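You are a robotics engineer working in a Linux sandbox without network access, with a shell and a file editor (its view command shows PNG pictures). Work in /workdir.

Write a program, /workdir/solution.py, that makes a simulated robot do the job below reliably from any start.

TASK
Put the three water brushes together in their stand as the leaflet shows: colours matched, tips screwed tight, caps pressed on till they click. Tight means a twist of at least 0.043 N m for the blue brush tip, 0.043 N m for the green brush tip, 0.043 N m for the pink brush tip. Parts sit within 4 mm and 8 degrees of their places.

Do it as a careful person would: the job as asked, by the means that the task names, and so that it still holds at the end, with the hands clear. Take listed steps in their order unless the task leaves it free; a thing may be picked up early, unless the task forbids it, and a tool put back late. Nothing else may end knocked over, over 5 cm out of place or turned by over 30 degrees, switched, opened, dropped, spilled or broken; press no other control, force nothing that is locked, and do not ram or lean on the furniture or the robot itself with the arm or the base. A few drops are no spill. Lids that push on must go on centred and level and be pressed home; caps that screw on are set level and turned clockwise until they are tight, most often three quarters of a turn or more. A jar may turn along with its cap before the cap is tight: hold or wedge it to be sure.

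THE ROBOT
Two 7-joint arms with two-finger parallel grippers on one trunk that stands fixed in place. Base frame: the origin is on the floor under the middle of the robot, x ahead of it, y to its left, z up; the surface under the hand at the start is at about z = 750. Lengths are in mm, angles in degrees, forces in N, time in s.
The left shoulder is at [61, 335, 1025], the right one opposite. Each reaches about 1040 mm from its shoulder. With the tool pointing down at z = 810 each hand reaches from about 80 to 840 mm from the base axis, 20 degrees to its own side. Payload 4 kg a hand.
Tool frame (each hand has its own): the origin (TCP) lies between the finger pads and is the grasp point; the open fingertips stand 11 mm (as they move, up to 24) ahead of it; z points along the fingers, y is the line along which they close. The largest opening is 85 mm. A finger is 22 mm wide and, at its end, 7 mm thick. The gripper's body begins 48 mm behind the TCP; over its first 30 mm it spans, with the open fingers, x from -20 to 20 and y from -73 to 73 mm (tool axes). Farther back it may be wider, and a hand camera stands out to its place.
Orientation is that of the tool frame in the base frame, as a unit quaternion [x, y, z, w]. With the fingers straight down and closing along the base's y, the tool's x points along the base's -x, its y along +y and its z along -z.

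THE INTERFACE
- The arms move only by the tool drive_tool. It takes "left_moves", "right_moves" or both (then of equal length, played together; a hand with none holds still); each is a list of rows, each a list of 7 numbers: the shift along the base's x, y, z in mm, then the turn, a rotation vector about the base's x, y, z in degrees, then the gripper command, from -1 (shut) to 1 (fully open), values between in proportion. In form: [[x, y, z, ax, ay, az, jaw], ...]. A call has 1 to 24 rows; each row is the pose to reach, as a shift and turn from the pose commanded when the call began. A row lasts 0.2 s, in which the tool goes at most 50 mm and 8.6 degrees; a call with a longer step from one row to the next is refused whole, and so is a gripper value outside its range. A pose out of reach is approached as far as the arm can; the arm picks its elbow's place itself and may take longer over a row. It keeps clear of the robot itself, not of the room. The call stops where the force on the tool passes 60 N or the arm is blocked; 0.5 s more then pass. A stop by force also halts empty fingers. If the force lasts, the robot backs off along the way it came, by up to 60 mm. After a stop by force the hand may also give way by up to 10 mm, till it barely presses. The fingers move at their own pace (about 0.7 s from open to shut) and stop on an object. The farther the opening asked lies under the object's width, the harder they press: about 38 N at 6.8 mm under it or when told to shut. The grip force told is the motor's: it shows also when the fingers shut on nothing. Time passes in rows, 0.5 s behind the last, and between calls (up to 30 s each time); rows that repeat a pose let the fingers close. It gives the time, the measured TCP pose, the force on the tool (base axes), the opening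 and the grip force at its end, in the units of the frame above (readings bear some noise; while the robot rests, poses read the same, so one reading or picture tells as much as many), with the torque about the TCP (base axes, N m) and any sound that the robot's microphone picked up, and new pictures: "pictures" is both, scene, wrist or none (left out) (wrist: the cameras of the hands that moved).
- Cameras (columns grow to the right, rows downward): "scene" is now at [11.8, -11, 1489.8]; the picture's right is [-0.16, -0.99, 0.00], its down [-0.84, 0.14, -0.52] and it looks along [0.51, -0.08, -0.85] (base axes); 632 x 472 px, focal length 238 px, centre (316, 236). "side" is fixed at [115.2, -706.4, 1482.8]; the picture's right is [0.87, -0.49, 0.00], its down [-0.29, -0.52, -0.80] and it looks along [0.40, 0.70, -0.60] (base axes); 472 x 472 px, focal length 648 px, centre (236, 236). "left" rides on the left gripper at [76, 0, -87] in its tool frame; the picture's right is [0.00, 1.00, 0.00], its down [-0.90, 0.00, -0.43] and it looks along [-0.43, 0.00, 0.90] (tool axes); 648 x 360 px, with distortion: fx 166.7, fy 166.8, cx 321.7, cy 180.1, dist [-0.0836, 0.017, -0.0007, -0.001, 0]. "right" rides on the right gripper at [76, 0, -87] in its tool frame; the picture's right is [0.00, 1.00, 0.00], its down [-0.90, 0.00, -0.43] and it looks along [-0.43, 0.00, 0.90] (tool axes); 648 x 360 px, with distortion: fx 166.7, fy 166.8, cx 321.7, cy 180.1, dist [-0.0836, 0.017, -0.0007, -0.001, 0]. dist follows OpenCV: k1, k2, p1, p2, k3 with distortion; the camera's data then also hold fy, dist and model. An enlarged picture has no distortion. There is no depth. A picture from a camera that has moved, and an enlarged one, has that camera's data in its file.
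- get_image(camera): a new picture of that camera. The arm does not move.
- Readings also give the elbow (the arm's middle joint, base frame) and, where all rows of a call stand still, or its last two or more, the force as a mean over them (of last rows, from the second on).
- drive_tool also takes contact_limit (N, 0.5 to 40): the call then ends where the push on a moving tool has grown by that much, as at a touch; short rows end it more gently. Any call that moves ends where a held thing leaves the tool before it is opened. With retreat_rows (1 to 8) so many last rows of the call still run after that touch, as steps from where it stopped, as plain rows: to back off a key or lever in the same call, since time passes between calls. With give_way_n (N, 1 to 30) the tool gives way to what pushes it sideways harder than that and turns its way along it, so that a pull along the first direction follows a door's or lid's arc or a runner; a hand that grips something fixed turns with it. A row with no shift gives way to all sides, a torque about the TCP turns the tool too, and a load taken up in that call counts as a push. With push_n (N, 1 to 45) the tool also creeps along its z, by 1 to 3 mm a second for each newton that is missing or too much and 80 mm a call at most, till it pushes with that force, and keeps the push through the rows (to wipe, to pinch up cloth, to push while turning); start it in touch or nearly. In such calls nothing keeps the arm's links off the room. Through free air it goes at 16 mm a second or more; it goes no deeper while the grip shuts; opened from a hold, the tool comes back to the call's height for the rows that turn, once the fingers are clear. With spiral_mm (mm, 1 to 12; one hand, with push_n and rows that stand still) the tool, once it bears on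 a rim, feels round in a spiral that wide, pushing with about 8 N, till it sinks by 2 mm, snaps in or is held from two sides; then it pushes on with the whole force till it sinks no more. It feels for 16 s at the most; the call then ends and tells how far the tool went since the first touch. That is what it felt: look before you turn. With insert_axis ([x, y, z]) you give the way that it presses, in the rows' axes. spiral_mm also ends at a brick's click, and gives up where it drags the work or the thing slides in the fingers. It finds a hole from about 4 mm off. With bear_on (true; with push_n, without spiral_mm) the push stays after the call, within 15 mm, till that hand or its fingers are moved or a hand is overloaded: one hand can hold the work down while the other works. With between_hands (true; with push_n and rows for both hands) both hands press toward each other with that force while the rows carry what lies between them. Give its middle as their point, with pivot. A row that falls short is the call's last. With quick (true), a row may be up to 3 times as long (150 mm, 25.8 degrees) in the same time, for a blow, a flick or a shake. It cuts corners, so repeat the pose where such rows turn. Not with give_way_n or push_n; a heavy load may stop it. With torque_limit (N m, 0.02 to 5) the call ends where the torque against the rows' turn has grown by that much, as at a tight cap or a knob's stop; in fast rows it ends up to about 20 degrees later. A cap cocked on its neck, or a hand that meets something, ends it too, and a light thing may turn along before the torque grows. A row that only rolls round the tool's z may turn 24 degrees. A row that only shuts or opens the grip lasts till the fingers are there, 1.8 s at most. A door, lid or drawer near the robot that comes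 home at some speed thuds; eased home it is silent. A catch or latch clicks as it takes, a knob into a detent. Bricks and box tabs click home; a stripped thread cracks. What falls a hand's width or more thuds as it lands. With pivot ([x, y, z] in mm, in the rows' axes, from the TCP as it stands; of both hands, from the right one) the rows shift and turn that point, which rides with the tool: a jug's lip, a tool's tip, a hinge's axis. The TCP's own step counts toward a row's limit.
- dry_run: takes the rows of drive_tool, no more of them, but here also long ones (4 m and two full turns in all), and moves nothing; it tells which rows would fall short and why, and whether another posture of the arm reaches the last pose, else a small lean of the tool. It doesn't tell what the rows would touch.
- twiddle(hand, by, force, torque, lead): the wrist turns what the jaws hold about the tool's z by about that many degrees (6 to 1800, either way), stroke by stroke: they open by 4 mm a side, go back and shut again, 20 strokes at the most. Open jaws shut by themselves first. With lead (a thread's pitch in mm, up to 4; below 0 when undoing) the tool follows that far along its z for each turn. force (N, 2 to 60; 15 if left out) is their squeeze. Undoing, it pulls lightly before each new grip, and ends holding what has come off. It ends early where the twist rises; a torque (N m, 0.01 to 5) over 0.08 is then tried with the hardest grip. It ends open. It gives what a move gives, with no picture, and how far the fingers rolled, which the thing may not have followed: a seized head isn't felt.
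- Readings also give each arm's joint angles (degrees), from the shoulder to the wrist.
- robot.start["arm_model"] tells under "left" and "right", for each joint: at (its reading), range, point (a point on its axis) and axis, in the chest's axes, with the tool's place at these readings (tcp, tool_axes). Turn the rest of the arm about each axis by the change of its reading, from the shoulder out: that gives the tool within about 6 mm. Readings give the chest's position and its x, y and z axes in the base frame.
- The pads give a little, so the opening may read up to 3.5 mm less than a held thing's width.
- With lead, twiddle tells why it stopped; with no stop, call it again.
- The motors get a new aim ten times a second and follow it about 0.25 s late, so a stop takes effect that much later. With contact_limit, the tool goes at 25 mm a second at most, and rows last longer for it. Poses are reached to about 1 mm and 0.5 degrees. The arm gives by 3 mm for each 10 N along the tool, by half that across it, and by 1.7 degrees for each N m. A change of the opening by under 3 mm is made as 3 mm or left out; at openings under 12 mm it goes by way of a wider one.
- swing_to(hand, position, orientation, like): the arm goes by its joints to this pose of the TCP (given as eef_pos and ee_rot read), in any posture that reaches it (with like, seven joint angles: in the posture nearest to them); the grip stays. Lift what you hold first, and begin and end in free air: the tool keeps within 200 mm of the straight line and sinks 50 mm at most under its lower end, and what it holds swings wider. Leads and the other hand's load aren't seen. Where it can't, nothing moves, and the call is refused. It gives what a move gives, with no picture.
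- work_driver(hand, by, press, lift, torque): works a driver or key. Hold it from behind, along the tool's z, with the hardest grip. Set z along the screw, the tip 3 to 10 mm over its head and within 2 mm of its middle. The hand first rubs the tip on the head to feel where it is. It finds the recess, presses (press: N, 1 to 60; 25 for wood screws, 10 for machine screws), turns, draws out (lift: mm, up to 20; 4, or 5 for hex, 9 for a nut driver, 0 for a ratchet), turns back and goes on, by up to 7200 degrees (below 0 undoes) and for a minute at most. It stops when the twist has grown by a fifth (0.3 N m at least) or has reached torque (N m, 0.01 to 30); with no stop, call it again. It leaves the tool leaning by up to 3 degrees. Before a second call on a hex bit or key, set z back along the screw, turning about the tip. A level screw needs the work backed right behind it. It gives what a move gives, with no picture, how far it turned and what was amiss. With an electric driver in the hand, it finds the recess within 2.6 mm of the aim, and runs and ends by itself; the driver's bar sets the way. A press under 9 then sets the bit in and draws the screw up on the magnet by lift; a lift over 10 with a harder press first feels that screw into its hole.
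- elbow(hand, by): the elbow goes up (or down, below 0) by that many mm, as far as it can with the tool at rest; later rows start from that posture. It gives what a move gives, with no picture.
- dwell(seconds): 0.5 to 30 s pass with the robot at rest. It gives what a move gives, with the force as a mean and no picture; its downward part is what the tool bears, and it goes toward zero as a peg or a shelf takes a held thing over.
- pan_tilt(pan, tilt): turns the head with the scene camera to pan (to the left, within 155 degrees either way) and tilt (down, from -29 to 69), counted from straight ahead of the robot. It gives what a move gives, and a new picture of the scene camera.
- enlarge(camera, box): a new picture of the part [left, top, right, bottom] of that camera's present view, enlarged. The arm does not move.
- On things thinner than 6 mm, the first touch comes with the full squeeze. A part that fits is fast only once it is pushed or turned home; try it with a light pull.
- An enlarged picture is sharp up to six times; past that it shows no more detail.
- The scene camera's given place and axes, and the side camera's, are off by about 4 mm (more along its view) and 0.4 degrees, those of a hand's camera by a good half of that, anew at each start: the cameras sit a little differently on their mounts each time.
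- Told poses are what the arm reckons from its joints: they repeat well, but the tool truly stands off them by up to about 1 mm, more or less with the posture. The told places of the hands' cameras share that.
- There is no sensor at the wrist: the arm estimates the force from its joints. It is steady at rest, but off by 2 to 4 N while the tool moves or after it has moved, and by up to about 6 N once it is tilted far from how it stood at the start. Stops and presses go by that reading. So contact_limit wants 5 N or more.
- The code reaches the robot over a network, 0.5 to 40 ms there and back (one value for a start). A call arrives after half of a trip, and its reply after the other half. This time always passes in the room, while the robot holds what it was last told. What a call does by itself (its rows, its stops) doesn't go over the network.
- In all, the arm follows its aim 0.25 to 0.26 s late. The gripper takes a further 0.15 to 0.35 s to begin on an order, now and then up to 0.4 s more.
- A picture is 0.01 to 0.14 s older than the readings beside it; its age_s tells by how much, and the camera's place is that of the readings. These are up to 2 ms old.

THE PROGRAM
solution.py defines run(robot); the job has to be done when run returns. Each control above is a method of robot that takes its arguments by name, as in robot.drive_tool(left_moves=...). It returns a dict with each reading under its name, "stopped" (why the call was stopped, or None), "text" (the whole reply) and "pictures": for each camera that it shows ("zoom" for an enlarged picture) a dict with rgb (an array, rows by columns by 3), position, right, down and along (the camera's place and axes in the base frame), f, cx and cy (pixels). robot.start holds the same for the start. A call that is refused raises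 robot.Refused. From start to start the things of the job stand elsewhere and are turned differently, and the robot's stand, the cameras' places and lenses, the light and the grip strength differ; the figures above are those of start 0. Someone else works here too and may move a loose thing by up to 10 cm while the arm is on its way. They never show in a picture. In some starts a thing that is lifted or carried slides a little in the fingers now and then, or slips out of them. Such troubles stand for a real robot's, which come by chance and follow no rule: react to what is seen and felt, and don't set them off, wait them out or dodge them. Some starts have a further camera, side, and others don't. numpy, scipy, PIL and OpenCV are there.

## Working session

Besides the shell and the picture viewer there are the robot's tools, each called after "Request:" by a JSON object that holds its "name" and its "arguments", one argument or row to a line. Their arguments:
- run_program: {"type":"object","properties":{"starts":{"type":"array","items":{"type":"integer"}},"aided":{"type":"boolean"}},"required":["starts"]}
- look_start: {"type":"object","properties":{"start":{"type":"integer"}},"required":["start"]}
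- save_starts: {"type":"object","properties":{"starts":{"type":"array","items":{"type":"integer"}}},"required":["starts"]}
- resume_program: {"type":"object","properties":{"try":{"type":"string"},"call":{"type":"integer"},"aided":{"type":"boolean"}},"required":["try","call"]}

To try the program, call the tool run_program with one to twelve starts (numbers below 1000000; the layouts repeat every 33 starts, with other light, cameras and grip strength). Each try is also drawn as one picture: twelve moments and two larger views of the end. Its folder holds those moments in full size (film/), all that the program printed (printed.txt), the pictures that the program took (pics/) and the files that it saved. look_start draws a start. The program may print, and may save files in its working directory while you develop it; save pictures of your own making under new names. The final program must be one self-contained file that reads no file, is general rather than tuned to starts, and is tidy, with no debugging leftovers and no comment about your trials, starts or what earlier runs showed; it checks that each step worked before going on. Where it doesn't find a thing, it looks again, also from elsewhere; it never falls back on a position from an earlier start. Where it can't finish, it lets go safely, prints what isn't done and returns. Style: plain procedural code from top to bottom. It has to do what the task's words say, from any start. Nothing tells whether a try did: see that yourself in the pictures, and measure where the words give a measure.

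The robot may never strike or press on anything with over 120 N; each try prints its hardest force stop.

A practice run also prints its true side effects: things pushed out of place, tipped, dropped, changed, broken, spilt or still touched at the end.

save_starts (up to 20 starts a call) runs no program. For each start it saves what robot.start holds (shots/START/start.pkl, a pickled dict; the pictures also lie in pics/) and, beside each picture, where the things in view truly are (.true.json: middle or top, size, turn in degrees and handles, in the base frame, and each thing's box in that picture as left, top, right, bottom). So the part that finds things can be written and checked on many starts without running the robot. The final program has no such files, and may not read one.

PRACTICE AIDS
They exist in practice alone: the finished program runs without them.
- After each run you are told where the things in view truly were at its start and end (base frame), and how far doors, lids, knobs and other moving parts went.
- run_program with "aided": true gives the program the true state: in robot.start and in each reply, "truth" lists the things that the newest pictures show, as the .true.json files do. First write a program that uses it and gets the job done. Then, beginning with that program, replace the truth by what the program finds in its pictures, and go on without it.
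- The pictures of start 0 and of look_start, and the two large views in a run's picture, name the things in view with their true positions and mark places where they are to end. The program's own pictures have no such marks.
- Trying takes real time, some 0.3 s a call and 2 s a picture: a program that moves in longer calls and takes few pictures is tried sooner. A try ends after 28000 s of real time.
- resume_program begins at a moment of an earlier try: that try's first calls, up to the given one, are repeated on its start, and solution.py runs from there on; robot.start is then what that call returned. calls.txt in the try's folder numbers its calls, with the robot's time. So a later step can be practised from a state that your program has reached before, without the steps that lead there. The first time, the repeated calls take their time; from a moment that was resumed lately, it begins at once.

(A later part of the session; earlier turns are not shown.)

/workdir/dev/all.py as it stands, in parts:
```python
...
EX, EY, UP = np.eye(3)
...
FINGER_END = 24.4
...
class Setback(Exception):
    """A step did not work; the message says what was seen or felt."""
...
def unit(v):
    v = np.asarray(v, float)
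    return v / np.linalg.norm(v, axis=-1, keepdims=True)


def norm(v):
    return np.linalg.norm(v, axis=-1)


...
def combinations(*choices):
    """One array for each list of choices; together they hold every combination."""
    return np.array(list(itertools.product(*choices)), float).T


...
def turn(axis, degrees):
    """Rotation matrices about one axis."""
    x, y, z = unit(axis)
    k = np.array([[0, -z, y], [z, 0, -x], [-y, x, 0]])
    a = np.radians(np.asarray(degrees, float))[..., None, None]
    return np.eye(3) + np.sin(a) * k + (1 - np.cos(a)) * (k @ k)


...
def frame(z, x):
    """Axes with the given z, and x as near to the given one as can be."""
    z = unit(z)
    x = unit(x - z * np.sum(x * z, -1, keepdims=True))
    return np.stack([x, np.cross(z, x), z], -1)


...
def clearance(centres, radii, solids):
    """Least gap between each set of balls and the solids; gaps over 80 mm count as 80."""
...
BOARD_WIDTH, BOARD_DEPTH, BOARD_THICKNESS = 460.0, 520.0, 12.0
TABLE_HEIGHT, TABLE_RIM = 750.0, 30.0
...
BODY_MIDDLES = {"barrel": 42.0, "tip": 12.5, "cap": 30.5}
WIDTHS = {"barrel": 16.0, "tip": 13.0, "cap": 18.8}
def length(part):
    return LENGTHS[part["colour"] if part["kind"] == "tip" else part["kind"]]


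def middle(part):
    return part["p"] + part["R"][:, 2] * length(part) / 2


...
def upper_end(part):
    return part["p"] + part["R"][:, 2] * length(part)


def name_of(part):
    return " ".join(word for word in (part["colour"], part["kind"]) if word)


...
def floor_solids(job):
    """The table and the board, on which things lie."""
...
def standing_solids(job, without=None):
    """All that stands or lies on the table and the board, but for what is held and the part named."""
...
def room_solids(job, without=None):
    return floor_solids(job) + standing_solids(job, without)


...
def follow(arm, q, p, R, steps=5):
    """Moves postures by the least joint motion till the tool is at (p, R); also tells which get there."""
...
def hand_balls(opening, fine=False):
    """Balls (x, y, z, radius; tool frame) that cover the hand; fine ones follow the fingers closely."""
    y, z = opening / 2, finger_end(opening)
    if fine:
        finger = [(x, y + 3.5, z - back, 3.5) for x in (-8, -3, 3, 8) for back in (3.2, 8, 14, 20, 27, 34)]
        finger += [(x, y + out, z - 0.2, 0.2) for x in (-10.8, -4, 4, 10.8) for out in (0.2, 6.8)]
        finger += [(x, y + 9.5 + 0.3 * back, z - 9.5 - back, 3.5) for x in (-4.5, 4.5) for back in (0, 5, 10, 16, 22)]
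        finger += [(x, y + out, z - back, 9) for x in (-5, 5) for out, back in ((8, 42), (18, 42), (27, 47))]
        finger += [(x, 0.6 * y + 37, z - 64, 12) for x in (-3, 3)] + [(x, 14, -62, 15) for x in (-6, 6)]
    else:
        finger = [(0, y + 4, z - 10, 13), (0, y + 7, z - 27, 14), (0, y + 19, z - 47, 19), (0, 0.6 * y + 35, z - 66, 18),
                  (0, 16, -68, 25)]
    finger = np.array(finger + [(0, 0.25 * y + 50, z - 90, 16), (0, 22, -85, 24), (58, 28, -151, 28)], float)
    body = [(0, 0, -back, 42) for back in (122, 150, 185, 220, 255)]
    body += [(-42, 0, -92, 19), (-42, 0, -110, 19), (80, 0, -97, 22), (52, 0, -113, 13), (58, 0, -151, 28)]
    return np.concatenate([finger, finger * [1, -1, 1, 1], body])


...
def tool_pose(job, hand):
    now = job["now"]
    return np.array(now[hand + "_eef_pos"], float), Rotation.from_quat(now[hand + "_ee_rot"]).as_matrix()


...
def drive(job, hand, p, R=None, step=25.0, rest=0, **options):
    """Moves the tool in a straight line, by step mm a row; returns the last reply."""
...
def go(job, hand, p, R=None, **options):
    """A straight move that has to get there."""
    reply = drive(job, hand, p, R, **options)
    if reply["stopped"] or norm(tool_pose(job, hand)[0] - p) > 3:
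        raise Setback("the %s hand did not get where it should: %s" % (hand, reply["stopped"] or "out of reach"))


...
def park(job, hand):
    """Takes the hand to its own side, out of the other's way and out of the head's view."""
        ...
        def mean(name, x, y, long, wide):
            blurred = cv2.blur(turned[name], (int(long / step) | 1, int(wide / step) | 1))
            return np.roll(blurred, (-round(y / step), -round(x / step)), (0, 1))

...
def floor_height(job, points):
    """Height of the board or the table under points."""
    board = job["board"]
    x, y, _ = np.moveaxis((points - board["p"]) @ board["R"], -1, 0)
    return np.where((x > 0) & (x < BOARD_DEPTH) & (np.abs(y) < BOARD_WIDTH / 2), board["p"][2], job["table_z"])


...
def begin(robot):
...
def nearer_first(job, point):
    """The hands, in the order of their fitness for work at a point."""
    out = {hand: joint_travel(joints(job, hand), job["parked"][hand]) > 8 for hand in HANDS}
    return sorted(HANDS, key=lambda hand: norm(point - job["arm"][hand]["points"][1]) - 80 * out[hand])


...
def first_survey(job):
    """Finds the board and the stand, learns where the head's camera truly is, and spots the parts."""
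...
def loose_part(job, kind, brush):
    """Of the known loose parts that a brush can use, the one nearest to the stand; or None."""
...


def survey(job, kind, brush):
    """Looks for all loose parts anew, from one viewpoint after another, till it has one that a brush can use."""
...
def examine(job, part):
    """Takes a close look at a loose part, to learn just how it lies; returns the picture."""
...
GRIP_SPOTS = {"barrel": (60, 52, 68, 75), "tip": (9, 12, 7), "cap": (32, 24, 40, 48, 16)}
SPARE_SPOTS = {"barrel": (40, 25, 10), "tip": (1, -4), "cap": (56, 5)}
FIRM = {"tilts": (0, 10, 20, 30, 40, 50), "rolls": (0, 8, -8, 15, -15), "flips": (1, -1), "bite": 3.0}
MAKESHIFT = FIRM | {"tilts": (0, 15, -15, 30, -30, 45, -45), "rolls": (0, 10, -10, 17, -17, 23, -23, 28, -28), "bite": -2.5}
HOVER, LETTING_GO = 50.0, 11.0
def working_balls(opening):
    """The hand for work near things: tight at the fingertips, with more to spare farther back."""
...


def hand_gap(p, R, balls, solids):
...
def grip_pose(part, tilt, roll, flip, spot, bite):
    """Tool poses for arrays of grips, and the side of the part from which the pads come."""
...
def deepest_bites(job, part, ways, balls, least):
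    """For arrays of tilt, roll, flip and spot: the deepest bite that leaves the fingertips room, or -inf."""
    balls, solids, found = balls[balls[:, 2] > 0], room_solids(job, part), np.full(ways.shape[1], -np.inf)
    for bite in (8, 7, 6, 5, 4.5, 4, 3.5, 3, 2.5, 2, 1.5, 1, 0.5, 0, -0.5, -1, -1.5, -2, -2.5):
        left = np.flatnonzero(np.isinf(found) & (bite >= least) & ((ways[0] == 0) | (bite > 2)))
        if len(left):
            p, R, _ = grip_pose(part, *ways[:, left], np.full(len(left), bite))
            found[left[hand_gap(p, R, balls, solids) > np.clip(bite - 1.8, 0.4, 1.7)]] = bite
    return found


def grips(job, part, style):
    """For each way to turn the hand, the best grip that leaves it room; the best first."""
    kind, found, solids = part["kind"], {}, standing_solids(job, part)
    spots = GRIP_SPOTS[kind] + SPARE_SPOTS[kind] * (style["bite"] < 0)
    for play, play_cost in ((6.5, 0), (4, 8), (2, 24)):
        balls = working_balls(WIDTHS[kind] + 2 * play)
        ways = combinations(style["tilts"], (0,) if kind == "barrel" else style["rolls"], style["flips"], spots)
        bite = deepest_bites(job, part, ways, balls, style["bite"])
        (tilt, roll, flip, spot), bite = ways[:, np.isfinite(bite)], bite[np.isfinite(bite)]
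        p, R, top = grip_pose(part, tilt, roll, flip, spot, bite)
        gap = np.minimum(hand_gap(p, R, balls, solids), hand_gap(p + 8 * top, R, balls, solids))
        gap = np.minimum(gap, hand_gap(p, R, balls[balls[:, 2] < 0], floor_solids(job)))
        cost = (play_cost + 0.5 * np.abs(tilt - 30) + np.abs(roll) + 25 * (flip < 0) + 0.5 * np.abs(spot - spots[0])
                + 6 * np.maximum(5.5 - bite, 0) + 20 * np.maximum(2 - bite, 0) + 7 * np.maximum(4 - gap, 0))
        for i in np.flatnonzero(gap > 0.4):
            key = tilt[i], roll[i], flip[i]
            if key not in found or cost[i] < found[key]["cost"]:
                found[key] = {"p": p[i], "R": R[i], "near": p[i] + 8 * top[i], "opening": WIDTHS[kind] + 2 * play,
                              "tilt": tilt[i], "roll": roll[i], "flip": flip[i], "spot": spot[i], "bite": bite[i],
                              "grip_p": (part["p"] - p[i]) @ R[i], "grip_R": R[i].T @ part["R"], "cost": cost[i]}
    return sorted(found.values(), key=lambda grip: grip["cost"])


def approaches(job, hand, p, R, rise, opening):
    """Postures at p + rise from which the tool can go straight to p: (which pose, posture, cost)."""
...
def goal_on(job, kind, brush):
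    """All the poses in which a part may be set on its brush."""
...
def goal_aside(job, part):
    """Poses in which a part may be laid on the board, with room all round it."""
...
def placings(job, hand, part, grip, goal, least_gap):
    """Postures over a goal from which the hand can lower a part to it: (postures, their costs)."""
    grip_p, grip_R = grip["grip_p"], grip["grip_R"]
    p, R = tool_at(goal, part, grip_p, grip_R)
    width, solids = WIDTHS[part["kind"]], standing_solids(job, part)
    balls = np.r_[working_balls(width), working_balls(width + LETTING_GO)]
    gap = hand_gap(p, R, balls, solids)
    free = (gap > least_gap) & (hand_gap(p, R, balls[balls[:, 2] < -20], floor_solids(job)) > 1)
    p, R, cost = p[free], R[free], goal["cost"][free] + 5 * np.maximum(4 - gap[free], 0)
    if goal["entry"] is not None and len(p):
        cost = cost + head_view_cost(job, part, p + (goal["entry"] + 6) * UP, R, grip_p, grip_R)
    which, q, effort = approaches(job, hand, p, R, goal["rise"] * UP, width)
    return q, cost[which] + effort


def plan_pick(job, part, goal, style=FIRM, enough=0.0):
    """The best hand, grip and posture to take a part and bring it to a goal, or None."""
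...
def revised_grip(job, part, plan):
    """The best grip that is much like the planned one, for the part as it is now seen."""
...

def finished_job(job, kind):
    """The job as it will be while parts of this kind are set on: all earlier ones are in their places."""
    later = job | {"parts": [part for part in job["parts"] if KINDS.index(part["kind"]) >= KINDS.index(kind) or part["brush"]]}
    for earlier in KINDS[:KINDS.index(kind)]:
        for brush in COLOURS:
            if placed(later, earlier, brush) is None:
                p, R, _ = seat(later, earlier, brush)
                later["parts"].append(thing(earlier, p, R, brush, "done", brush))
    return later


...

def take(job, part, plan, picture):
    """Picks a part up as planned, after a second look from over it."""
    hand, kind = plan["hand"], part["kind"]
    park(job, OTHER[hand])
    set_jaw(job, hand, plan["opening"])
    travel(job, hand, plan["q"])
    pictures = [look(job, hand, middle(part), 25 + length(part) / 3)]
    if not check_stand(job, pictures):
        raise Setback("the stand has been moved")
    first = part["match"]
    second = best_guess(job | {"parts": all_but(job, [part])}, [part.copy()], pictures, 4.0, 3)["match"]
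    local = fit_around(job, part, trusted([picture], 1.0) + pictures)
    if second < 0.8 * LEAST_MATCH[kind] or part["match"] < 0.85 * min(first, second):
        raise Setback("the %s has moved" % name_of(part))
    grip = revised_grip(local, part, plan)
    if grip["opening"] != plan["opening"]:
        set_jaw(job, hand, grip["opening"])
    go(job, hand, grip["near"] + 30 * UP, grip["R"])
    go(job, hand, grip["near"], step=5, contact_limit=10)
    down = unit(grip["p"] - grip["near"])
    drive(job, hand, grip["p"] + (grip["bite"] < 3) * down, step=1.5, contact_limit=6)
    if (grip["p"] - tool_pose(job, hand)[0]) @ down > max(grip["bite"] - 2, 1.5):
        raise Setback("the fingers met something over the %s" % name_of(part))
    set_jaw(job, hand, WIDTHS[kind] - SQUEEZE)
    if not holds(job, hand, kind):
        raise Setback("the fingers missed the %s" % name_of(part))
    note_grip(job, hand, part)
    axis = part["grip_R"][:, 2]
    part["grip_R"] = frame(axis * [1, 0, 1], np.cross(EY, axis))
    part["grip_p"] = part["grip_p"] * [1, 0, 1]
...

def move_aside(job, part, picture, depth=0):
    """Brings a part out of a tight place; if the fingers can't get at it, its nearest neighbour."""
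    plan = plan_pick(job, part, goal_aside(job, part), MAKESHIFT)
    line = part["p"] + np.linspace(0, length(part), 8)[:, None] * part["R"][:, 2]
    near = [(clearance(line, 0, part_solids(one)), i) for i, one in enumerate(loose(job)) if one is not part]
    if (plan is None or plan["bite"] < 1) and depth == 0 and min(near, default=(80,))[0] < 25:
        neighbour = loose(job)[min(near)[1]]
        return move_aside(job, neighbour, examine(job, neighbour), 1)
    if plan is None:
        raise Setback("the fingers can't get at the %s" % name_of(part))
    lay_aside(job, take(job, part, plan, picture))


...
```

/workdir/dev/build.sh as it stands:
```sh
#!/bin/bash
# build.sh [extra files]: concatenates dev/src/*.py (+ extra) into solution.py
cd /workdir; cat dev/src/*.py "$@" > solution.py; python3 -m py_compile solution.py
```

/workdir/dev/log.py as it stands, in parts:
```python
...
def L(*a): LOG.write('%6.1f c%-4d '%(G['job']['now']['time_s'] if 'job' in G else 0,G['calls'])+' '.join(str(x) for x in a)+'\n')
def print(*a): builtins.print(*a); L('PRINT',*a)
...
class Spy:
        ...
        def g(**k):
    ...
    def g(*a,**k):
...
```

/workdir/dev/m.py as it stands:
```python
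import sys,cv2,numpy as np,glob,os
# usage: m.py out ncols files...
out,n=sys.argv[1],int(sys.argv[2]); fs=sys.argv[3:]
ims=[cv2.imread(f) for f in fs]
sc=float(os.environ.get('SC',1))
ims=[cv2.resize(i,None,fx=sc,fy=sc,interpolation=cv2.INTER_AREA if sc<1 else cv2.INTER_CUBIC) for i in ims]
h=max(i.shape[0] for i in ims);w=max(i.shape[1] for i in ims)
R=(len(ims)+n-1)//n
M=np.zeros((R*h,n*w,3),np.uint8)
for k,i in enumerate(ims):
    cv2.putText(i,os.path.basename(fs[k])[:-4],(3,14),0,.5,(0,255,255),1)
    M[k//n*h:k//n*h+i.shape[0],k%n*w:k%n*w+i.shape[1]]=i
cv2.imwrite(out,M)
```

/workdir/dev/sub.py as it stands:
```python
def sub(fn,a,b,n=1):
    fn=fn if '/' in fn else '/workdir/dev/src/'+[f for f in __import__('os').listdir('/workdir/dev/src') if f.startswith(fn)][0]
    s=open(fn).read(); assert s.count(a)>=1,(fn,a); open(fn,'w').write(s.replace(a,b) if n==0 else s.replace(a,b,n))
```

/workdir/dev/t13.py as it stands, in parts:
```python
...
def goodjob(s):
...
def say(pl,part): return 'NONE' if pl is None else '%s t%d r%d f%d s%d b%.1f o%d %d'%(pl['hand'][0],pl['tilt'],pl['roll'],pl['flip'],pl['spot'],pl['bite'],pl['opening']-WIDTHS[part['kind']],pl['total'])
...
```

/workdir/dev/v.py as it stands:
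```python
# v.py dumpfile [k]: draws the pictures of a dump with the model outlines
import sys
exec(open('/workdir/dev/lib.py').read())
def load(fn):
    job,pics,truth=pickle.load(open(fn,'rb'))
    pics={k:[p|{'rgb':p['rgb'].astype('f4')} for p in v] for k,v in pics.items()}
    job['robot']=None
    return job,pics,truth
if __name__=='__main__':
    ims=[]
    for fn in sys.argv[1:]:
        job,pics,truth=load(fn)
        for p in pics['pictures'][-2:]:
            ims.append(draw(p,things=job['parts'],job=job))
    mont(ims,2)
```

```bash
cd /workdir && cp -r dev/src /tmp/src_023 && python3 - <<'EOF'
exec(open('/workdir/dev/sub.py').read())
# inner finger links in the hand's outline
sub('20',"""        finger += [(x, 0.6 * y + 37, z - 64, 12) for x in (-3, 3)] + [(x, 14, -62, 15) for x in (-6, 6)]
""","""        finger += [(x, y + 7 + share * (6 - y), z - 44 - 57 * share, 7) for x in (-10, 0, 10) for share in (0.15, 0.3, 0.45)]
        finger += [(x, 0.6 * y + 37, z - 64, 12) for x in (-3, 3)] + [(x, 14, -62, 15) for x in (-6, 6)]
""")
sub('20',"""        finger = [(0, y + 4, z - 10, 13), (0, y + 7, z - 27, 14), (0, y + 19, z - 47, 19), (0, 0.6 * y + 35, z - 66, 18),
                  (0, 16, -68, 25)]""","""        finger = [(0, y + 4, z - 10, 13), (0, y + 7, z - 27, 14), (0, y + 19, z - 47, 19), (0, 0.6 * y + 35, z - 66, 18),
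                  (0, 0.7 * y + 9, z - 60, 19), (0, 16, -68, 25)]""")
sub('70','''"rolls": (0, 10, -10, 17, -17, 23, -23, 28, -28), "bite": -2.5}''','''"rolls": (0, 5, -5, 10, -10, 17, -17, 23, -23), "bite": 1.0}''')
sub('70','''FIRM = {"tilts": (0, 10, 20, 30, 40, 50), "rolls": (0, 8, -8, 15, -15), "flips": (1, -1), "bite": 3.0}''','''FIRM = {"tilts": (0, 10, 20, 30, 40, 50), "rolls": (0, 8, -8, 15, -15), "flips": (1, -1), "bite": 3.0, "spare spots": False}''')
sub('70','''MAKESHIFT = FIRM | {"tilts": (0, 15, -15, 30, -30, 45, -45), "rolls": (0, 5, -5, 10, -10, 17, -17, 23, -23), "bite": 1.0}''','''MAKESHIFT = {"tilts": (0, 15, -15, 30, -30, 45, -45), "rolls": (0, 5, -5, 10, -10, 17, -17, 23, -23), "flips": (1, -1),
             "bite": 1.0, "spare spots": True}''')
sub('70','SPARE_SPOTS[kind] * (style["bite"] < 0)','SPARE_SPOTS[kind] * style["spare spots"]')
sub('70','(8, 7, 6, 5, 4.5, 4, 3.5, 3, 2.5, 2, 1.5, 1, 0.5, 0, -0.5, -1, -1.5, -2, -2.5)','(8, 7, 6, 5, 4.5, 4, 3.5, 3, 2.5, 2, 1.5, 1)')
sub('70','''    p, R, cost = p[free], R[free], goal["cost"][free] + 5 * np.maximum(4 - gap[free], 0)
''','''    p, R, cost = p[free], R[free], goal["cost"][free] + 5 * np.maximum(4 - gap[free], 0)
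    cost = cost + 2 * np.maximum(15 - hand_gap(p, R, balls[balls[:, 2] < -10], solids), 0)
''')
sub('70','''def finished_job(job, kind):''','''def side_solids(job, part):
    """What a lying part, and the fingers beside it, can run into."""
    on_table = floor_height(job, middle(part)) == job["table_z"]
    return standing_solids(job, part) + floor_solids(job)[1:] * int(on_table)


def roomier_places(job, part, axis, side):
    """Shifts (along, across, gain) that a lying part can make, after which the hand has more room at it."""
    kind, solids = part["kind"], side_solids(job, part)
    along, across = combinations((0, 25, -25, 60, -60, 100, -100, 150, -150), (0, 5, -5, 11, -11, 17, -17))
    shifts = np.outer(along, axis) + np.outer(across, side)
    p, R, _ = grip_pose(part, *combinations((0, 20, -20), (0, 10, -10), (1,), GRIP_SPOTS[kind][:2], (3,)))
    room = np.array([np.minimum(hand_gap(p + shift, R, working_balls(WIDTHS[kind] + 8), solids), 4).mean() for shift in shifts])
    line = part["p"] + np.linspace(5, length(part) - 5, 8)[:, None] * part["R"][:, 2]
    gaps = clearance(line + np.linspace(0, 1, 16)[:, None, None, None] * shifts[:, None], WIDTHS[kind] / 2, solids)
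    centres = middle(part) + shifts
    keep = (gaps.min(0) > min(gaps[0, 0], 2) - 1) & (room > room[0] + 0.5)
    keep &= floor_height(job, centres) <= floor_height(job, middle(part))
    keep &= (centres - job["board"]["p"]) @ job["board"]["R"][:, 0] > 11 - TABLE_RIM
    return np.c_[along, across, room - room[0]][keep]


def plan_draw(job, part):
    """How to draw a part to a roomier place under the shut fingertips, or None.

    It slides along its axis and rolls across it; the fingertips then go twice as far as it does.
    """
    kind, axis = part["kind"], unit(part["R"][:, 2] * [1, 1, 0] + 1e-6)
    side, balls = np.cross(UP, axis), working_balls(0.0)
    tilt, roll, spin, lead = combinations((0, 15, -15, 30, -30, 45, -45), (0, 8, -8, 16, -16), (0, 90, 180, 270), (0, 4, -4, 8, -8))
    top = turn(axis, roll) @ UP
    R = frame(-np.cos(np.radians(tilt))[:, None] * top - np.outer(np.sin(np.radians(tilt)), axis), axis) @ turn(UP, spin)
    face, (long, wide) = np.cross(top, axis), np.where(spin % 180 == 0, [[11], [7]], [[7], [11]])
    edge = (np.sign(tilt) * long)[:, None] * np.cross(R[:, :, 2], face)
    start = (part["p"] + 0.7 * BODY_MIDDLES[kind] * part["R"][:, 2] + WIDTHS[kind] / 2 * top
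             - lead[:, None] * face - edge - FINGER_END * R[:, :, 2])
    ways = []
    for along, across, gain in roomier_places(job, part, axis, side):
        under = np.flatnonzero((np.abs(lead) <= wide - 2) & (np.abs(lead - across) <= wide - 2))
        end = start[under] + along * axis + across * (side + face[under])
        gap = np.min([hand_gap(start[under] + share * (end - start[under]), R[under], balls, room_solids(job, part))
                      for share in np.linspace(0, 1, 7)], 0) if len(under) else np.zeros(0)
        cost = (0.1 * abs(along) - 8 * gain + 0.3 * np.abs(tilt[under]) + 0.5 * np.abs(roll[under])
                + 6 * np.maximum(3 - gap, 0) + np.abs(lead[under] - across / 2))
        ways += [(cost[i], under[i], end[i]) for i in np.flatnonzero(gap > 0.3)]
    for _, i, end in sorted(ways, key=lambda way: way[0])[:400]:
        for hand in nearer_first(job, middle(part)):
            _, q, cost = approaches(job, hand, start[i], R[i], HOVER * UP, 0.0)
            if len(q):
                cost[~follow(job["arm"][hand], q, end, R[i], 8)[1]] = np.inf
                if cost.min() < np.inf:
                    return {"hand": hand, "q": q[cost.argmin()], "p": start[i], "R": R[i], "shift": end - start[i]}
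    return None


def finished_job(job, kind):''')
sub('80','''def move_aside(job, part, picture, depth=0):''','''def draw_along(job, part, plan, picture):
    """Draws a part along as planned, pressing lightly on it with the shut fingertips."""
    hand, planned = plan["hand"], middle(part)
    second_look(job, part, plan, picture)
    p = plan["p"] + middle(part) - planned
    go(job, hand, p + 12 * UP, plan["R"], step=8, contact_limit=10)
    drive(job, hand, p - 4 * UP, step=1.5, contact_limit=6)
    if tool_pose(job, hand)[0][2] > p[2] + 4:
        raise Setback("the fingers met something over the %s" % name_of(part))
    drive(job, hand, job["aim"][hand][0], rest=4, push_n=8)
    job["aim"][hand] = tool_pose(job, hand)
    drive(job, hand, job["aim"][hand][0] + plan["shift"], step=3, rest=2, push_n=8)
    job["aim"][hand] = tool_pose(job, hand)
    go(job, hand, job["aim"][hand][0] + 8 * UP, step=2)
    go(job, hand, job["aim"][hand][0] + HOVER * UP)
    part["p"] = part["p"] + plan["moves"]


def move_aside(job, part, picture, depth=0):''')
sub('80','''def take(job, part, plan, picture):
    """Picks a part up as planned, after a second look from over it."""
    hand, kind = plan["hand"], part["kind"]
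''','''def second_look(job, part, plan, picture):
    """Takes the planned hand to over a loose part and measures the part from there; returns the job as seen there."""
    hand, kind = plan["hand"], part["kind"]
''')
sub('80','''        raise Setback("the %s has moved" % name_of(part))
    grip = revised_grip(local, part, plan)
''','''        raise Setback("the %s has moved" % name_of(part))
    return local


def take(job, part, plan, picture):
    """Picks a part up as planned."""
    hand, kind = plan["hand"], part["kind"]
    grip = revised_grip(second_look(job, part, plan, picture), part, plan)
''')
sub('70','''ways += [(cost[i], under[i], end[i]) for i in np.flatnonzero(gap > 0.3)]
    for _, i, end in sorted''','''ways += [(cost[i], under[i], end[i], along * axis + across * side) for i in np.flatnonzero(gap > 0.3)]
    for _, i, end, moves in sorted''')
sub('70','''return {"hand": hand, "q": q[cost.argmin()], "p": start[i], "R": R[i], "shift": end - start[i]}''','''return {"hand": hand, "q": q[cost.argmin()], "p": start[i], "R": R[i], "opening": 0.0,
                            "shift": end - start[i], "moves": moves}''')
EOF
cat > dev/t20.py <<'EOF'
exec(open('/workdir/dev/v.py').read().split("if __name__")[0])
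exec(open('/workdir/dev/t13.py').read().split('\n',1)[1])
def show(job,part):
    t0=time.time(); axis=unit(part['R'][:,2]*[1,1,0])
    print(roomier_places(job,part,axis,np.cross(UP,axis)).round(1).tolist())
    pl=plan_draw(job,part)
    if pl is None: print('NONE'); return
    b=job['board']['R']
    print(pl['hand'],'z',pl['R'][:,2]@b,'x',pl['R'][:,0]@b,'moves',pl['moves']@b,'shift',pl['shift']@b,'tip rel',(pl['p']+24.4*pl['R'][:,2]-part['p'])@frame(UP,axis),time.time()-t0)
    part['p']=part['p']+pl['moves']
    print(say(plan_pick(job,part,goal_on(job,'tip','blue')),part),say(plan_pick(job,part,goal_aside(job,part),MAKESHIFT),part))
job,_,_=load('runs/023_start13/0327_examine.pkl'); show(job,loose_part(job,'tip','blue'))
job,_,_=load('runs/023_start13/0252_examine.pkl'); show(job,loose_part(job,'tip','blue'))
job=finished_job(goodjob(11),'tip'); show(job,loose_part(job,'tip','blue'))
job=goodjob(11); j2=finished_job(job,'tip'); goal_on=lambda j,k,b,g=goal_on:g(j2,k,b); show(job,loose_part(job,'tip','blue'))
EOF
python3 dev/t20.py
```

```text
[[0.0, -5.0, 1.0], [0.0, -11.0, 5.0], [0.0, -17.0, 8.4], [25.0, -5.0, 2.7], [25.0, -11.0, 6.1], [25.0, -17.0, 9.7], [-25.0, -11.0, 2.8], [-25.0, -17.0, 6.3], [60.0, 0.0, 1.3], [60.0, -5.0, 4.7], [60.0, -11.0, 7.6], [60.0, -17.0, 11.1], [100.0, 0.0, 3.5], [100.0, -5.0, 6.1], [100.0, -11.0, 9.7], [100.0, -17.0, 11.9], [150.0, 0.0, 5.7], [150.0, 5.0, 2.7], [150.0, -5.0, 8.5], [150.0, -11.0, 11.5], [150.0, -17.0, 11.9]]
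left z [-0.02 -0.27 -0.96] x [ 0.08  0.96 -0.28] moves [-98.33  24.9    0.  ] shift [-97.03  41.19  -4.69] tip rel [8.75 5.9  8.47] 7.873370170593262
r t30 r0 f1 s9 b4.5 o13 109 l t0 r0 f1 s9 b4.0 o13 77
[[0.0, -5.0, 3.1], [0.0, -11.0, 6.3], [0.0, -17.0, 9.8], [25.0, 0.0, 2.9], [25.0, -5.0, 5.3], [25.0, -11.0, 9.2], [25.0, -17.0, 11.1], [-25.0, -11.0, 2.9], [-25.0, -17.0, 6.7], [60.0, 0.0, 5.6], [60.0, 5.0, 3.2], [60.0, -5.0, 8.8], [60.0, -11.0, 11.1], [60.0, -17.0, 11.1], [100.0, 0.0, 9.5], [100.0, 5.0, 6.4], [100.0, -5.0, 11.1], [100.0, 11.0, 3.3], [100.0, -11.0, 11.1], [100.0, -17.0, 11.1], [150.0, 0.0, 11.1], [150.0, 5.0, 10.7], [150.0, -5.0, 11.1], [150.0, 11.0, 7.7], [150.0, -11.0, 11.1], [150.0, 17.0, 4.2], [150.0, -17.0, 11.1]]
left z [-0.04 -0.27 -0.96] x [ 0.15  0.95 -0.28] moves [-22.1   20.63   0.  ] shift [-19.6   36.78  -4.69] tip rel [8.75 5.9  8.54] 9.837944269180298
r t30 r0 f1 s9 b4.0 o13 113 l t0 r0 f1 s12 b4.0 o13 86
[[60.0, 0.0, 0.5], [60.0, -5.0, 1.8], [60.0, -11.0, 1.5], [60.0, -17.0, 1.4], [100.0, -11.0, 1.4], [100.0, -17.0, 2.3], [-100.0, 5.0, 6.8], [-100.0, 11.0, 7.8], [-100.0, 17.0, 7.4], [150.0, -17.0, 2.1], [-150.0, 5.0, 13.8], [-150.0, 11.0, 13.5], [-150.0, 17.0, 12.5]]
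left z [ 0.  0. -1.] x [-0.98 -0.18  0.  ] moves [-16.12 149.54  -0.  ] shift [ -5.3  151.51  -0.  ] tip rel [ 8.74 -4.    6.88] 5.186637878417969
l t10 r0 f1 s9 b5.0 o13 112 l t15 r0 f1 s9 b5.0 o13 75
[]
NONE
```

```bash
cd /workdir && cat > dev/exp11.py <<'EOF'

def _run(robot):
    job=begin(robot); first_survey(job)
    part=loose_part(job,'tip','blue')
    picture=examine(job,part)
    plan=plan_draw(job,part); b=job['board']['R']
    print(plan['hand'],'z',10*plan['R'][:,2]@b,'moves',plan['moves']@b,'shift',plan['shift']@b)
    before=middle(part)
    _note=note
    def n2(job,r):
        h=plan['hand']; L('   ',r[h+'_eef_pos'],r[h+'_force'],r['stopped'] and r['stopped'][:30]); return _note(job,r)
    globals()['note']=n2
    draw_along(job,part,plan,picture)
    globals()['note']=_note
    print('expected',(middle(part)-before)@b)
    try: examine(job,part)
    except Setback as e:
        print(e); survey(job,'tip','blue'); part=loose_part(job,'tip','blue')
    print('moved',(middle(part)-before)@b, 'axis',10*part['R'][:,2]@b)
    park(job,'left'); park(job,'right')
EOF
dev/build.sh dev/log.py dev/exp11.py
```

```text
(no output)
```

Request:
{"name": "run_program", "arguments": {
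  "starts": [13,11],
  "aided": true
}}

```text
start 13: the program crashed; ended at 60 s after 37 calls; force stops 0; side effects: none; picture: runs/024_start13/film.png
truly, at the start (base frame, mm): water brush stand middle [436.0, 7.0, 780.0], turned 100.0 degrees; blue brush barrel middle [295.0, -5.0, 770.0], turned 90.0 degrees; green brush barrel middle [345.0, -5.0, 770.0], turned 90.0 degrees; pink brush barrel middle [245.0, -5.0, 770.0], turned 90.0 degrees; blue brush tip middle [491.0, 243.0, 756.0], turned 172.0 degrees; water brush cap middle [272.0, -111.0, 771.0], turned 146.0 degrees; green brush tip middle [298.0, 66.0, 768.0], turned -180.0 degrees; water brush cap middle [468.0, -231.0, 771.0], turned -155.0 degrees; pink brush tip middle [350.0, -98.0, 768.0], turned 85.0 degrees; water brush cap middle [462.0, -168.0, 771.0], turned -155.0 degrees; leaflet middle [622.0, 0.0, 895.0], turned -90.0 degrees; water brush drawing board middle [465.0, 0.0, 762.0], turned -90.0 degrees
truly, at the end (base frame, mm): water brush stand middle [436.0, 7.0, 780.0], turned 100.0 degrees; blue brush barrel middle [295.0, -5.0, 770.0], turned 90.0 degrees; green brush barrel middle [345.0, -5.0, 770.0], turned 90.0 degrees; pink brush barrel middle [245.0, -5.0, 770.0], turned 90.0 degrees; blue brush tip middle [496.0, 250.0, 756.0], turned 113.0 degrees; water brush cap middle [272.0, -111.0, 771.0], turned 146.0 degrees; green brush tip middle [298.0, 66.0, 768.0], turned -180.0 degrees; water brush cap middle [468.0, -231.0, 771.0], turned -155.0 degrees; pink brush tip middle [350.0, -98.0, 768.0], turned 85.0 degrees; water brush cap middle [462.0, -168.0, 771.0], turned -155.0 degrees; water brush drawing board middle [465.0, 0.0, 762.0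], turned -90.0 degrees; leaflet middle [622.0, 0.0, 895.0], turned -90.0 degrees
left z [-0.4 -2.7 -9.6] moves [-22.2  20.5   0. ] shift [-19.7  36.7  -4.7]
Traceback (most recent call last):
  File "solution.py", line 2067, in run
    try: _run(Spy(robot))
         ~~~~^^^^^^^^^^^^
  File "solution.py", line 2082, in _run
    draw_along(job,part,plan,picture)
    ~~~~~~~~~~^^^^^^^^^^^^^^^^^^^^^^^
  File "solution.py", line 1712, in draw_along
    go(job, hand, job["aim"][hand][0] + 8 * UP, step=2)
    ~~^^^^^^^^^^^^^^^^^^^^^^^^^^^^^^^^^^^^^^^^^^^^^^^^^
  File "solution.py", line 502, in go
    raise Setback("the %s hand did not get where it should: %s" % (hand, reply["stopped"] or "out of reach"))
<run_path>.Setback: the left hand did not get where it should: out of reach

start 11: the program crashed; ended at 74 s after 40 calls; force stops 0; side effects: none; picture: runs/024_start11/film.png
truly, at the start (base frame, mm): water brush stand middle [704.0, 50.0, 780.0], turned -50.0 degrees; blue brush barrel middle [601.0, -42.0, 770.0], turned 135.0 degrees; green brush barrel middle [636.0, -7.0, 770.0], turned 135.0 degrees; pink brush barrel middle [565.0, -77.0, 770.0], turned 135.0 degrees; blue brush tip middle [745.0, 105.0, 769.0], turned -36.0 degrees; water brush cap middle [828.0, -41.0, 771.0], turned -27.0 degrees; green brush tip middle [373.0, 36.0, 755.0], turned -114.0 degrees; water brush cap middle [713.0, -59.0, 771.0], turned 178.0 degrees; pink brush tip middle [434.0, 17.0, 768.0], turned 131.0 degrees; water brush cap middle [517.0, 35.0, 771.0], turned -149.0 degrees; water brush drawing board middle [718.0, 81.0, 762.0], turned -45.0 degrees
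truly, at the end (base frame, mm): water brush stand middle [704.0, 50.0, 780.0], turned -50.0 degrees; blue brush barrel middle [601.0, -42.0, 770.0], turned 135.0 degrees; green brush barrel middle [636.0, -7.0, 770.0], turned 135.0 degrees; pink brush barrel middle [565.0, -77.0, 770.0], turned 135.0 degrees; blue brush tip middle [745.0, 104.0, 769.0], turned -126.0 degrees; water brush cap middle [828.0, -41.0, 771.0], turned -27.0 degrees; green brush tip middle [373.0, 36.0, 755.0], turned -114.0 degrees; water brush cap middle [713.0, -59.0, 771.0], turned 178.0 degrees; pink brush tip middle [435.0, 18.0, 767.0], turned 78.0 degrees; water brush cap middle [517.0, 35.0, 771.0], turned -149.0 degrees; water brush drawing board middle [718.0, 81.0, 762.0], turned -45.0 degrees; leaflet middle [828.0, 192.0, 895.0], turned -45.0 degrees
left z [  0.   0. -10.] moves [-19.6 148.8  -0. ] shift [-14.7 149.6  -0. ]
Traceback (most recent call last):
  File "solution.py", line 2067, in run
    try: _run(Spy(robot))
         ~~~~^^^^^^^^^^^^
  File "solution.py", line 2082, in _run
    draw_along(job,part,plan,picture)
    ~~~~~~~~~~^^^^^^^^^^^^^^^^^^^^^^^
  File "solution.py", line 1712, in draw_along
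    go(job, hand, job["aim"][hand][0] + 8 * UP, step=2)
    ~~^^^^^^^^^^^^^^^^^^^^^^^^^^^^^^^^^^^^^^^^^^^^^^^^^
  File "solution.py", line 502, in go
    raise Setback("the %s hand did not get where it should: %s" % (hand, reply["stopped"] or "out of reach"))
<run_path>.Setback: the left hand did not get where it should: out of reach
```

```bash
cd /workdir && for s in 13 11; do grep -v "^ *File\|^    \|^Trace" runs/024_start$s/log.txt | cut -c1-170 | tail -22; done; tail -5 runs/024_start13/calls.txt | cut -c1-700
```

```text
  10.9 c15    find stand True ('0.42', 'err[-0.6 12.4  0. ] tilt 0/0')
  17.3 c23    find stand True ('0.71', 'err[3.3 0.8 0.2] tilt 0/0')
  17.3 c23   survey missing [] board z 762.2 err[2.8 0.6 1.1] tilt 0/0
  35.5 c28   examine blue tip 0.87 err[-1.6 -0.1  0.1] tilt 89/91
  35.5 c28   PRINT left z [-0.4 -2.7 -9.6] moves [-22.2  20.5   0. ] shift [-19.7  36.7  -4.7]
  35.5 c29       [544.1, 298.3, 819.4] [-0.3, -1.9, -1.0] None
  45.3 c30       [500.4, 241.9, 838.1] [0.8, -0.4, -1.2] None
  47.7 c32    second look blue tip 0.87 err[-2.1 -0.4  0.7] tilt 90/91 [-0.5 -0.1  0.2]
  47.7 c33       [499.8, 241.6, 800.3] [-2.1, -0.3, -0.6] None
  50.2 c34      drive_tool  stopped in row 11 (left hand): touch  [500.7, 241.7, 787.9] [-1.1, -1.0, 0.4] 0.0
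  50.2 c34       [500.7, 241.7, 787.9] [-1.1, -1.0, 0.4] stopped in row 11 (left hand):
  53.2 c35      drive_tool 8   [501.1, 241.2, 787.8] [-1.4, 0.3, 7.6] 0.0
  53.2 c35       [501.1, 241.2, 787.8] [-1.4, 0.3, 7.6] None
  54.7 c36      drive_tool 8   [483.5, 270.8, 776.0] [3.7, -5.8, 10.1] 0.0
  54.7 c36       [483.5, 270.8, 776.0] [3.7, -5.8, 10.1] None
  58.5 c37       [479.0, 274.3, 777.8] [0.0, -0.3, -1.5] None
  60.0 c37   Traceback (most recent call last):
<run_path>.Setback: the left hand did not get where it should: out of reach

  18.0 c24   survey missing [] board z 762.1 err[-0.5  1.  -0.1] tilt 0/0
  35.0 c27   examine blue tip 0.81 err[-0.4  0.9  0.3] tilt 90/91
  35.0 c27   PRINT left z [  0.   0. -10.] moves [-19.6 148.8  -0. ] shift [-14.7 149.6  -0. ]
  35.0 c28       [670.8, 105.7, 831.5] [1.6, 2.8, -1.0] None
  43.5 c29       [692.7, 108.1, 868.7] [1.1, 0.9, 0.0] None
  46.8 c30       [714.4, 109.9, 875.5] [0.3, -0.6, 1.6] None
  49.6 c31       [736.0, 112.3, 849.9] [4.0, 3.6, -0.3] None
  52.5 c33    second look blue tip 0.83 err[-0.   0.5  0.8] tilt 89/91 [ 0.3 -0.4  0. ]
  52.5 c34       [735.6, 111.8, 812.5] [2.2, 2.5, 3.1] None
  55.0 c35       [736.4, 111.4, 799.6] [2.0, 1.4, 6.4] None
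  57.7 c36      drive_tool 8   [736.6, 111.1, 799.6] [1.4, 1.9, 7.3] 0.0
  57.7 c36       [736.6, 111.1, 799.6] [1.4, 1.9, 7.3] None
  59.3 c37      drive_tool 8   [699.7, 140.8, 786.9] [6.7, -1.5, 8.3] 0.0
  59.3 c37       [699.7, 140.8, 786.9] [6.7, -1.5, 8.3] None
  63.6 c38      drive_tool 8   [661.0, 172.5, 786.8] [6.7, -2.1, 7.7] 0.0
  63.6 c38       [661.0, 172.5, 786.8] [6.7, -2.1, 7.7] None
  67.9 c39      drive_tool 8   [621.8, 204.0, 786.7] [3.5, -2.5, 6.4] 0.0
  67.9 c39       [621.8, 204.0, 786.7] [3.5, -2.5, 6.4] None
  72.3 c40       [619.4, 206.4, 789.4] [0.7, 3.2, 0.8] None
  73.8 c40   Traceback (most recent call last):
<run_path>.Setback: the left hand did not get where it should: out of reach

33 50.2 s drive_tool
34 53.2 s drive_tool
35 54.7 s drive_tool
36 58.5 s drive_tool
37 60.0 s drive_tool
```

```bash
cd /workdir && ls runs/024_start11/film runs/024_start11/pics | tr '\n' ' '; python3 dev/m.py dev/o.png 2 $(ls runs/024_start11/film/* | tail -2) $(ls runs/024_start13/film/* | tail -2)
```

```text
runs/024_start11/film: 00_0s.png 01_6s.png 02_10s.png 03_12s.png 04_18s.png 05_35s.png 06_44s.png 07_50s.png 08_55s.png 09_64s.png 10_72s.png 11_74s.png  runs/024_start11/pics: 000_left.json 000_left.png 000_right.json 000_right.png 000_scene.json 000_scene.png 000_side.json 000_side.png 001_zoom.json 001_zoom.png 002_zoom.json 002_zoom.png 006_zoom.json 006_zoom.png 007_zoom.json 007_zoom.png 009_scene.json 009_scene.png 010_scene.json 010_scene.png 011_zoom.json 011_zoom.png 012_zoom.json 012_zoom.png 013_zoom.json 013_zoom.png 014_zoom.json 014_zoom.png 015_zoom.json 015_zoom.png 016_zoom.json 016_zoom.png 017_zoom.json 017_zoom.png 018_zoom.json 018_zoom.png 019_zoom.json 019_zoom.png 023_zoom.json 023_zoom.png 024_zoom.json 024_zoom.png 025_zoom.json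 025_zoom.png 026_zoom.json 026_zoom.png 029_zoom.json 029_zoom.png 030_zoom.json 030_zoom.png 037_zoom.json 037_zoom.png 038_zoom.json 038_zoom.png 
```

View /workdir/dev/o.png

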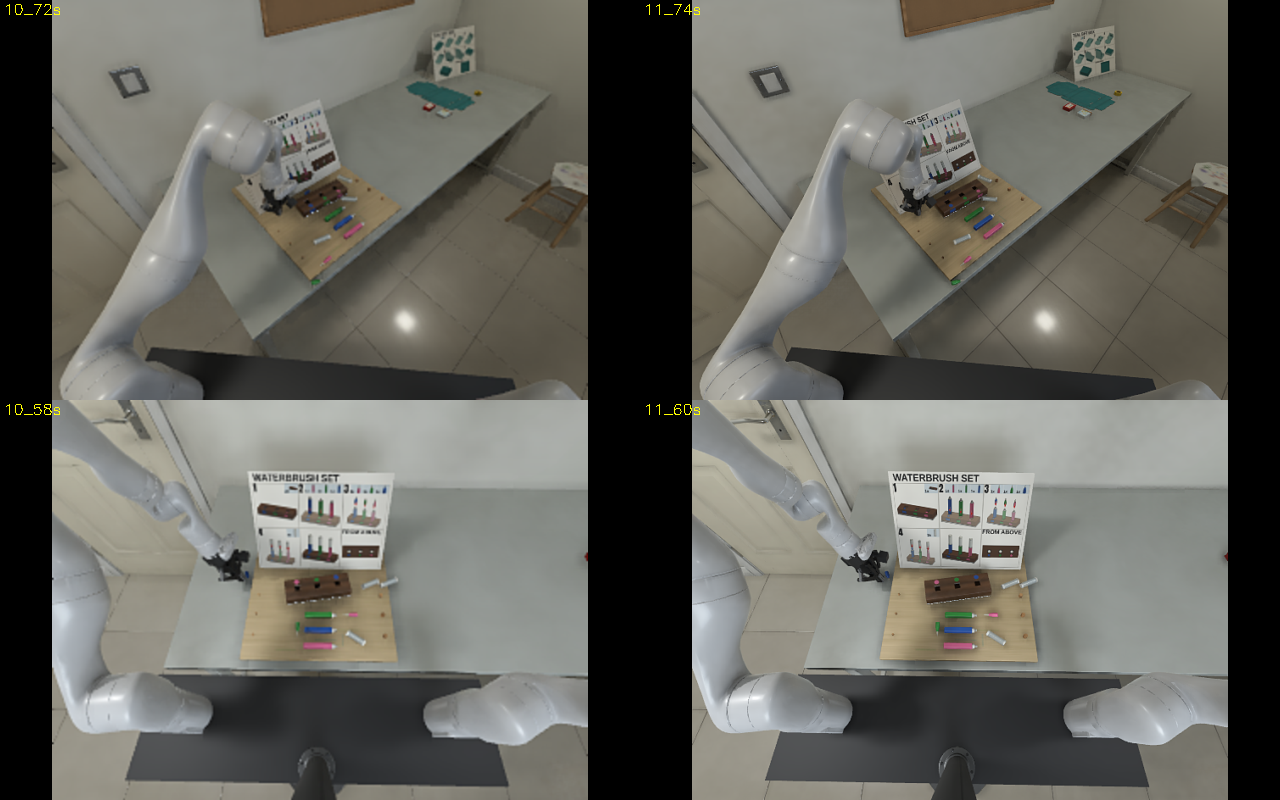

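```bash
cd /workdir && python3 - <<'EOF'
import re
exec(open('/workdir/dev/sub.py').read())
s=open('dev/src/70_plan.py').read()
a,b=s.index('def roomier_places'),s.index('def finished_job')
s=s[:a]+'''def roomier_places(job, part, axis):
    """Shifts, roughly along its axis, after which the hand would have more room at a lying part; and the gains."""
    kind, solids = part["kind"], side_solids(job, part)
    far, angle = combinations((0, 30, 50, 80, 115, 150), (0, 8, -8, 16, -16, 180, 172, 188, 164, 196))
    shifts = far[:, None] * (turn(UP, angle) @ axis)
    p, R, _ = grip_pose(part, *combinations((0, 20, -20), (0, 10, -10), (1,), GRIP_SPOTS[kind][:2], (3,)))
    room = np.array([np.minimum(hand_gap(p + shift, R, working_balls(WIDTHS[kind] + 8), solids), 4).mean() for shift in shifts])
    line = part["p"] + np.linspace(5, length(part) - 5, 8)[:, None] * part["R"][:, 2]
    gaps = clearance(line + np.linspace(0, 1, 16)[:, None, None, None] * shifts[:, None], WIDTHS[kind] / 2, solids)
    keep = (gaps.min(0) > min(gaps[0, 0], 2) - 1) & (room > room[0] + 0.5)
    x, y, _ = ((middle(part) + shifts - job["board"]["p"]) @ job["board"]["R"]).T
    keep &= (x > np.minimum(x[0], 12 - TABLE_RIM)) & (np.abs(y) < max(abs(y[0]), BOARD_WIDTH / 2 + 70))
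    return shifts[keep], (room - room[0])[keep]


def plan_push(job, part):
    """How to push a part by one of its ends to a roomier place with the shut fingers, or None."""
    kind, axis = part["kind"], unit(part["R"][:, 2] * [1, 1, 0] + 1e-6)
    side, balls, solids, ways = np.cross(UP, axis), working_balls(0.0), room_solids(job, part), []
    tilt, roll, spin, lead = combinations((0, 15, -15, 30, -30), (0, 10, -10, 20, -20), (0, 90, 180, 270), (0, 4, -4, 8, -8))
    R = turn(axis, roll) @ turn(side, tilt) @ frame(-UP, axis) @ turn(UP, spin)
    spots = (balls[:, :3] - FINGER_END * UP) @ R.transpose(0, 2, 1)
    lows = spots[..., 2] - balls[:, 3]
    for shift, gain in zip(*roomier_places(job, part, axis)):
        way, end = (axis, part["p"]) if shift @ axis > 0 else (-axis, upper_end(part))
        back = np.where(lows < lows.min(1, keepdims=True) + WIDTHS[kind], spots @ way + balls[:, 3], 0).max(1) + 5
        start = end - back[:, None] * way + lead[:, None] * side - FINGER_END * R[:, :, 2]
        start[:, 2] += floor_height(job, end) + 2.5 - lows.min(1) - end[2]
        left, gap = np.flatnonzero((np.abs(lead) < 8) | (spin % 180 > 0)), np.full(len(R), 2.4)
        for step in [12 * UP, *np.linspace(0, 1, 9)[:, None] * (shift + 5 * way)]:
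            gap[left] = np.minimum(gap[left], hand_gap(start[left] + step, R[left], balls, solids))
            left = left[gap[left] > 0.5]
        cost = (0.15 * norm(shift) - 8 * gain + 25 * (kind == "tip" and shift @ axis < 0) + 0.4 * np.abs(tilt)
                + 0.5 * np.abs(roll) + np.abs(lead) + 6 * (spin % 180 == 0) - 12 * gap)
        ways += [(cost[i], start[i], R[i], shift + 5 * way, shift) for i in left[np.argsort(cost[left])[:60]]]
    for _, p, axes, stroke, shift in sorted(ways, key=lambda way: way[0])[:400]:
        for hand in nearer_first(job, middle(part)):
            _, q, cost = approaches(job, hand, p, axes, HOVER * UP, 0.0)
            reached = follow(job["arm"][hand], q, p + stroke, axes, 8)[1] if len(q) else []
            if any(reached):
                return {"hand": hand, "q": q[reached][cost[reached].argmin()], "p": p, "R": axes, "opening": 0.0,
                        "stroke": stroke, "shift": shift}
    return None


'''+s[b:]
open('dev/src/70_plan.py','w').write(s)
s=open('dev/src/80_work.py').read()
a,b=s.index('def draw_along'),s.index('def move_aside')
s=s[:a]+'''def push_along(job, part, plan, picture):
    """Pushes a part to a roomier place as planned, and looks for it there."""
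    hand, planned = plan["hand"], middle(part)
    second_look(job, part, plan, picture)
    p = plan["p"] + (middle(part) - planned) * [1, 1, 0]
    go(job, hand, p + 20 * UP, plan["R"], step=8, contact_limit=10)
    drive(job, hand, p, step=2, contact_limit=6)
    if tool_pose(job, hand)[0][2] > p[2] + 4:
        raise Setback("the fingers met something beside the %s" % name_of(part))
    drive(job, hand, p + plan["stroke"], step=4, contact_limit=8)
    go(job, hand, job["aim"][hand][0] - 3 * unit(plan["stroke"]))
    go(job, hand, job["aim"][hand][0] + HOVER * UP, step=10)
    part["p"] = part["p"] + plan["shift"]


'''+s[b:]
open('dev/src/80_work.py','w').write(s)
sub('/workdir/dev/exp11.py',"plan_draw","plan_push"); sub('/workdir/dev/exp11.py',"draw_along","push_along"); sub('/workdir/dev/exp11.py',"'moves',plan['moves']@b,","'x',10*plan['R'][:,0]@b,")
EOF
cat > dev/t20.py <<'EOF'
exec(open('/workdir/dev/v.py').read().split("if __name__")[0])
exec(open('/workdir/dev/t13.py').read().split('\n',1)[1])
def show(job,part):
    t0=time.time(); axis=unit(part['R'][:,2]*[1,1,0]); b=job['board']['R']
    sh,g=roomier_places(job,part,axis); print('axis',axis@b,np.c_[(sh@b)[:,:2],g].round().astype(int).tolist())
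    pl=plan_push(job,part)
    if pl is None: print('NONE'); return
    print(pl['hand'],'z',pl['R'][:,2]@b,'x',pl['R'][:,0]@b,'shift',pl['shift']@b,'tip rel',(pl['p']+24.4*pl['R'][:,2]-part['p'])@frame(UP,axis),time.time()-t0)
    part['p']=part['p']+pl['shift']
    print(say(plan_pick(job,part,goal_on(job,'tip','blue')),part),say(plan_pick(job,part,goal_aside(job,part),MAKESHIFT),part))
job,_,_=load('runs/023_start13/0327_examine.pkl'); show(job,loose_part(job,'tip','blue'))
job,_,_=load('runs/023_start13/0252_examine.pkl'); show(job,loose_part(job,'tip','blue'))
job=finished_job(goodjob(11),'tip'); show(job,loose_part(job,'tip','blue'))
EOF
python3 dev/t20.py
```

```text
axis [-1.    0.08  0.  ] [[-29, 7, 2], [-28, 11, 5], [-50, 4, 1], [-49, 11, 5], [-47, 18, 9], [-80, 6, 2], [-78, 17, 9], [-75, 28, 12], [-115, 9, 4], [-112, 25, 12], [-108, 40, 12], [-150, 12, 6], [-146, 33, 12], [-140, 53, 12]]
left z [-0.03 -0.34 -0.94] x [ 0.07  0.94 -0.34] shift [-74.9  28.1   0. ] tip rel [-19.5   -8.    -0.26] 2.407195568084717
r t30 r0 f1 s9 b4.5 o13 109 l t0 r0 f1 s9 b4.0 o13 75
axis [-0.99  0.15  0.  ] [[-30, 5, 3], [-30, 0, 1], [-29, 9, 5], [-27, 13, 8], [30, 4, 1], [-49, 8, 5], [-50, 1, 1], [-48, 14, 9], [-45, 21, 11], [-79, 12, 8], [-80, 1, 1], [-77, 23, 11], [-73, 34, 11], [-114, 18, 11], [-115, 2, 1], [-110, 33, 11], [-104, 48, 11], [-148, 23, 11], [-150, 2, 2], [-144, 43, 11]]
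left z [ 0.  0. -1.] x [0.15 0.99 0.  ] shift [-45.39  20.98   0.  ] tip rel [-19.5   -8.    -3.18] 4.462105751037598
r t30 r0 f1 s9 b4.0 o13 113 l t0 r0 f1 s12 b4.0 o13 86
axis [ 0.18 -0.98  0.  ] [[-3, -30, 1], [2, -50, 1], [3, -80, 2], [-8, -80, 2], [5, -115, 4], [-11, -114, 3], [-5, 115, 11], [11, 114, 1], [6, -150, 3], [-6, 150, 11]]
left z [-0.12 -0.28 -0.95] x [-0.97 -0.18  0.17] shift [ -6.14 149.87   0.  ] tip rel [61.84  0.   -0.06] 2.0633959770202637
l t10 r0 f1 s9 b5.0 o13 113 l t15 r0 f1 s9 b5.0 o13 76
```

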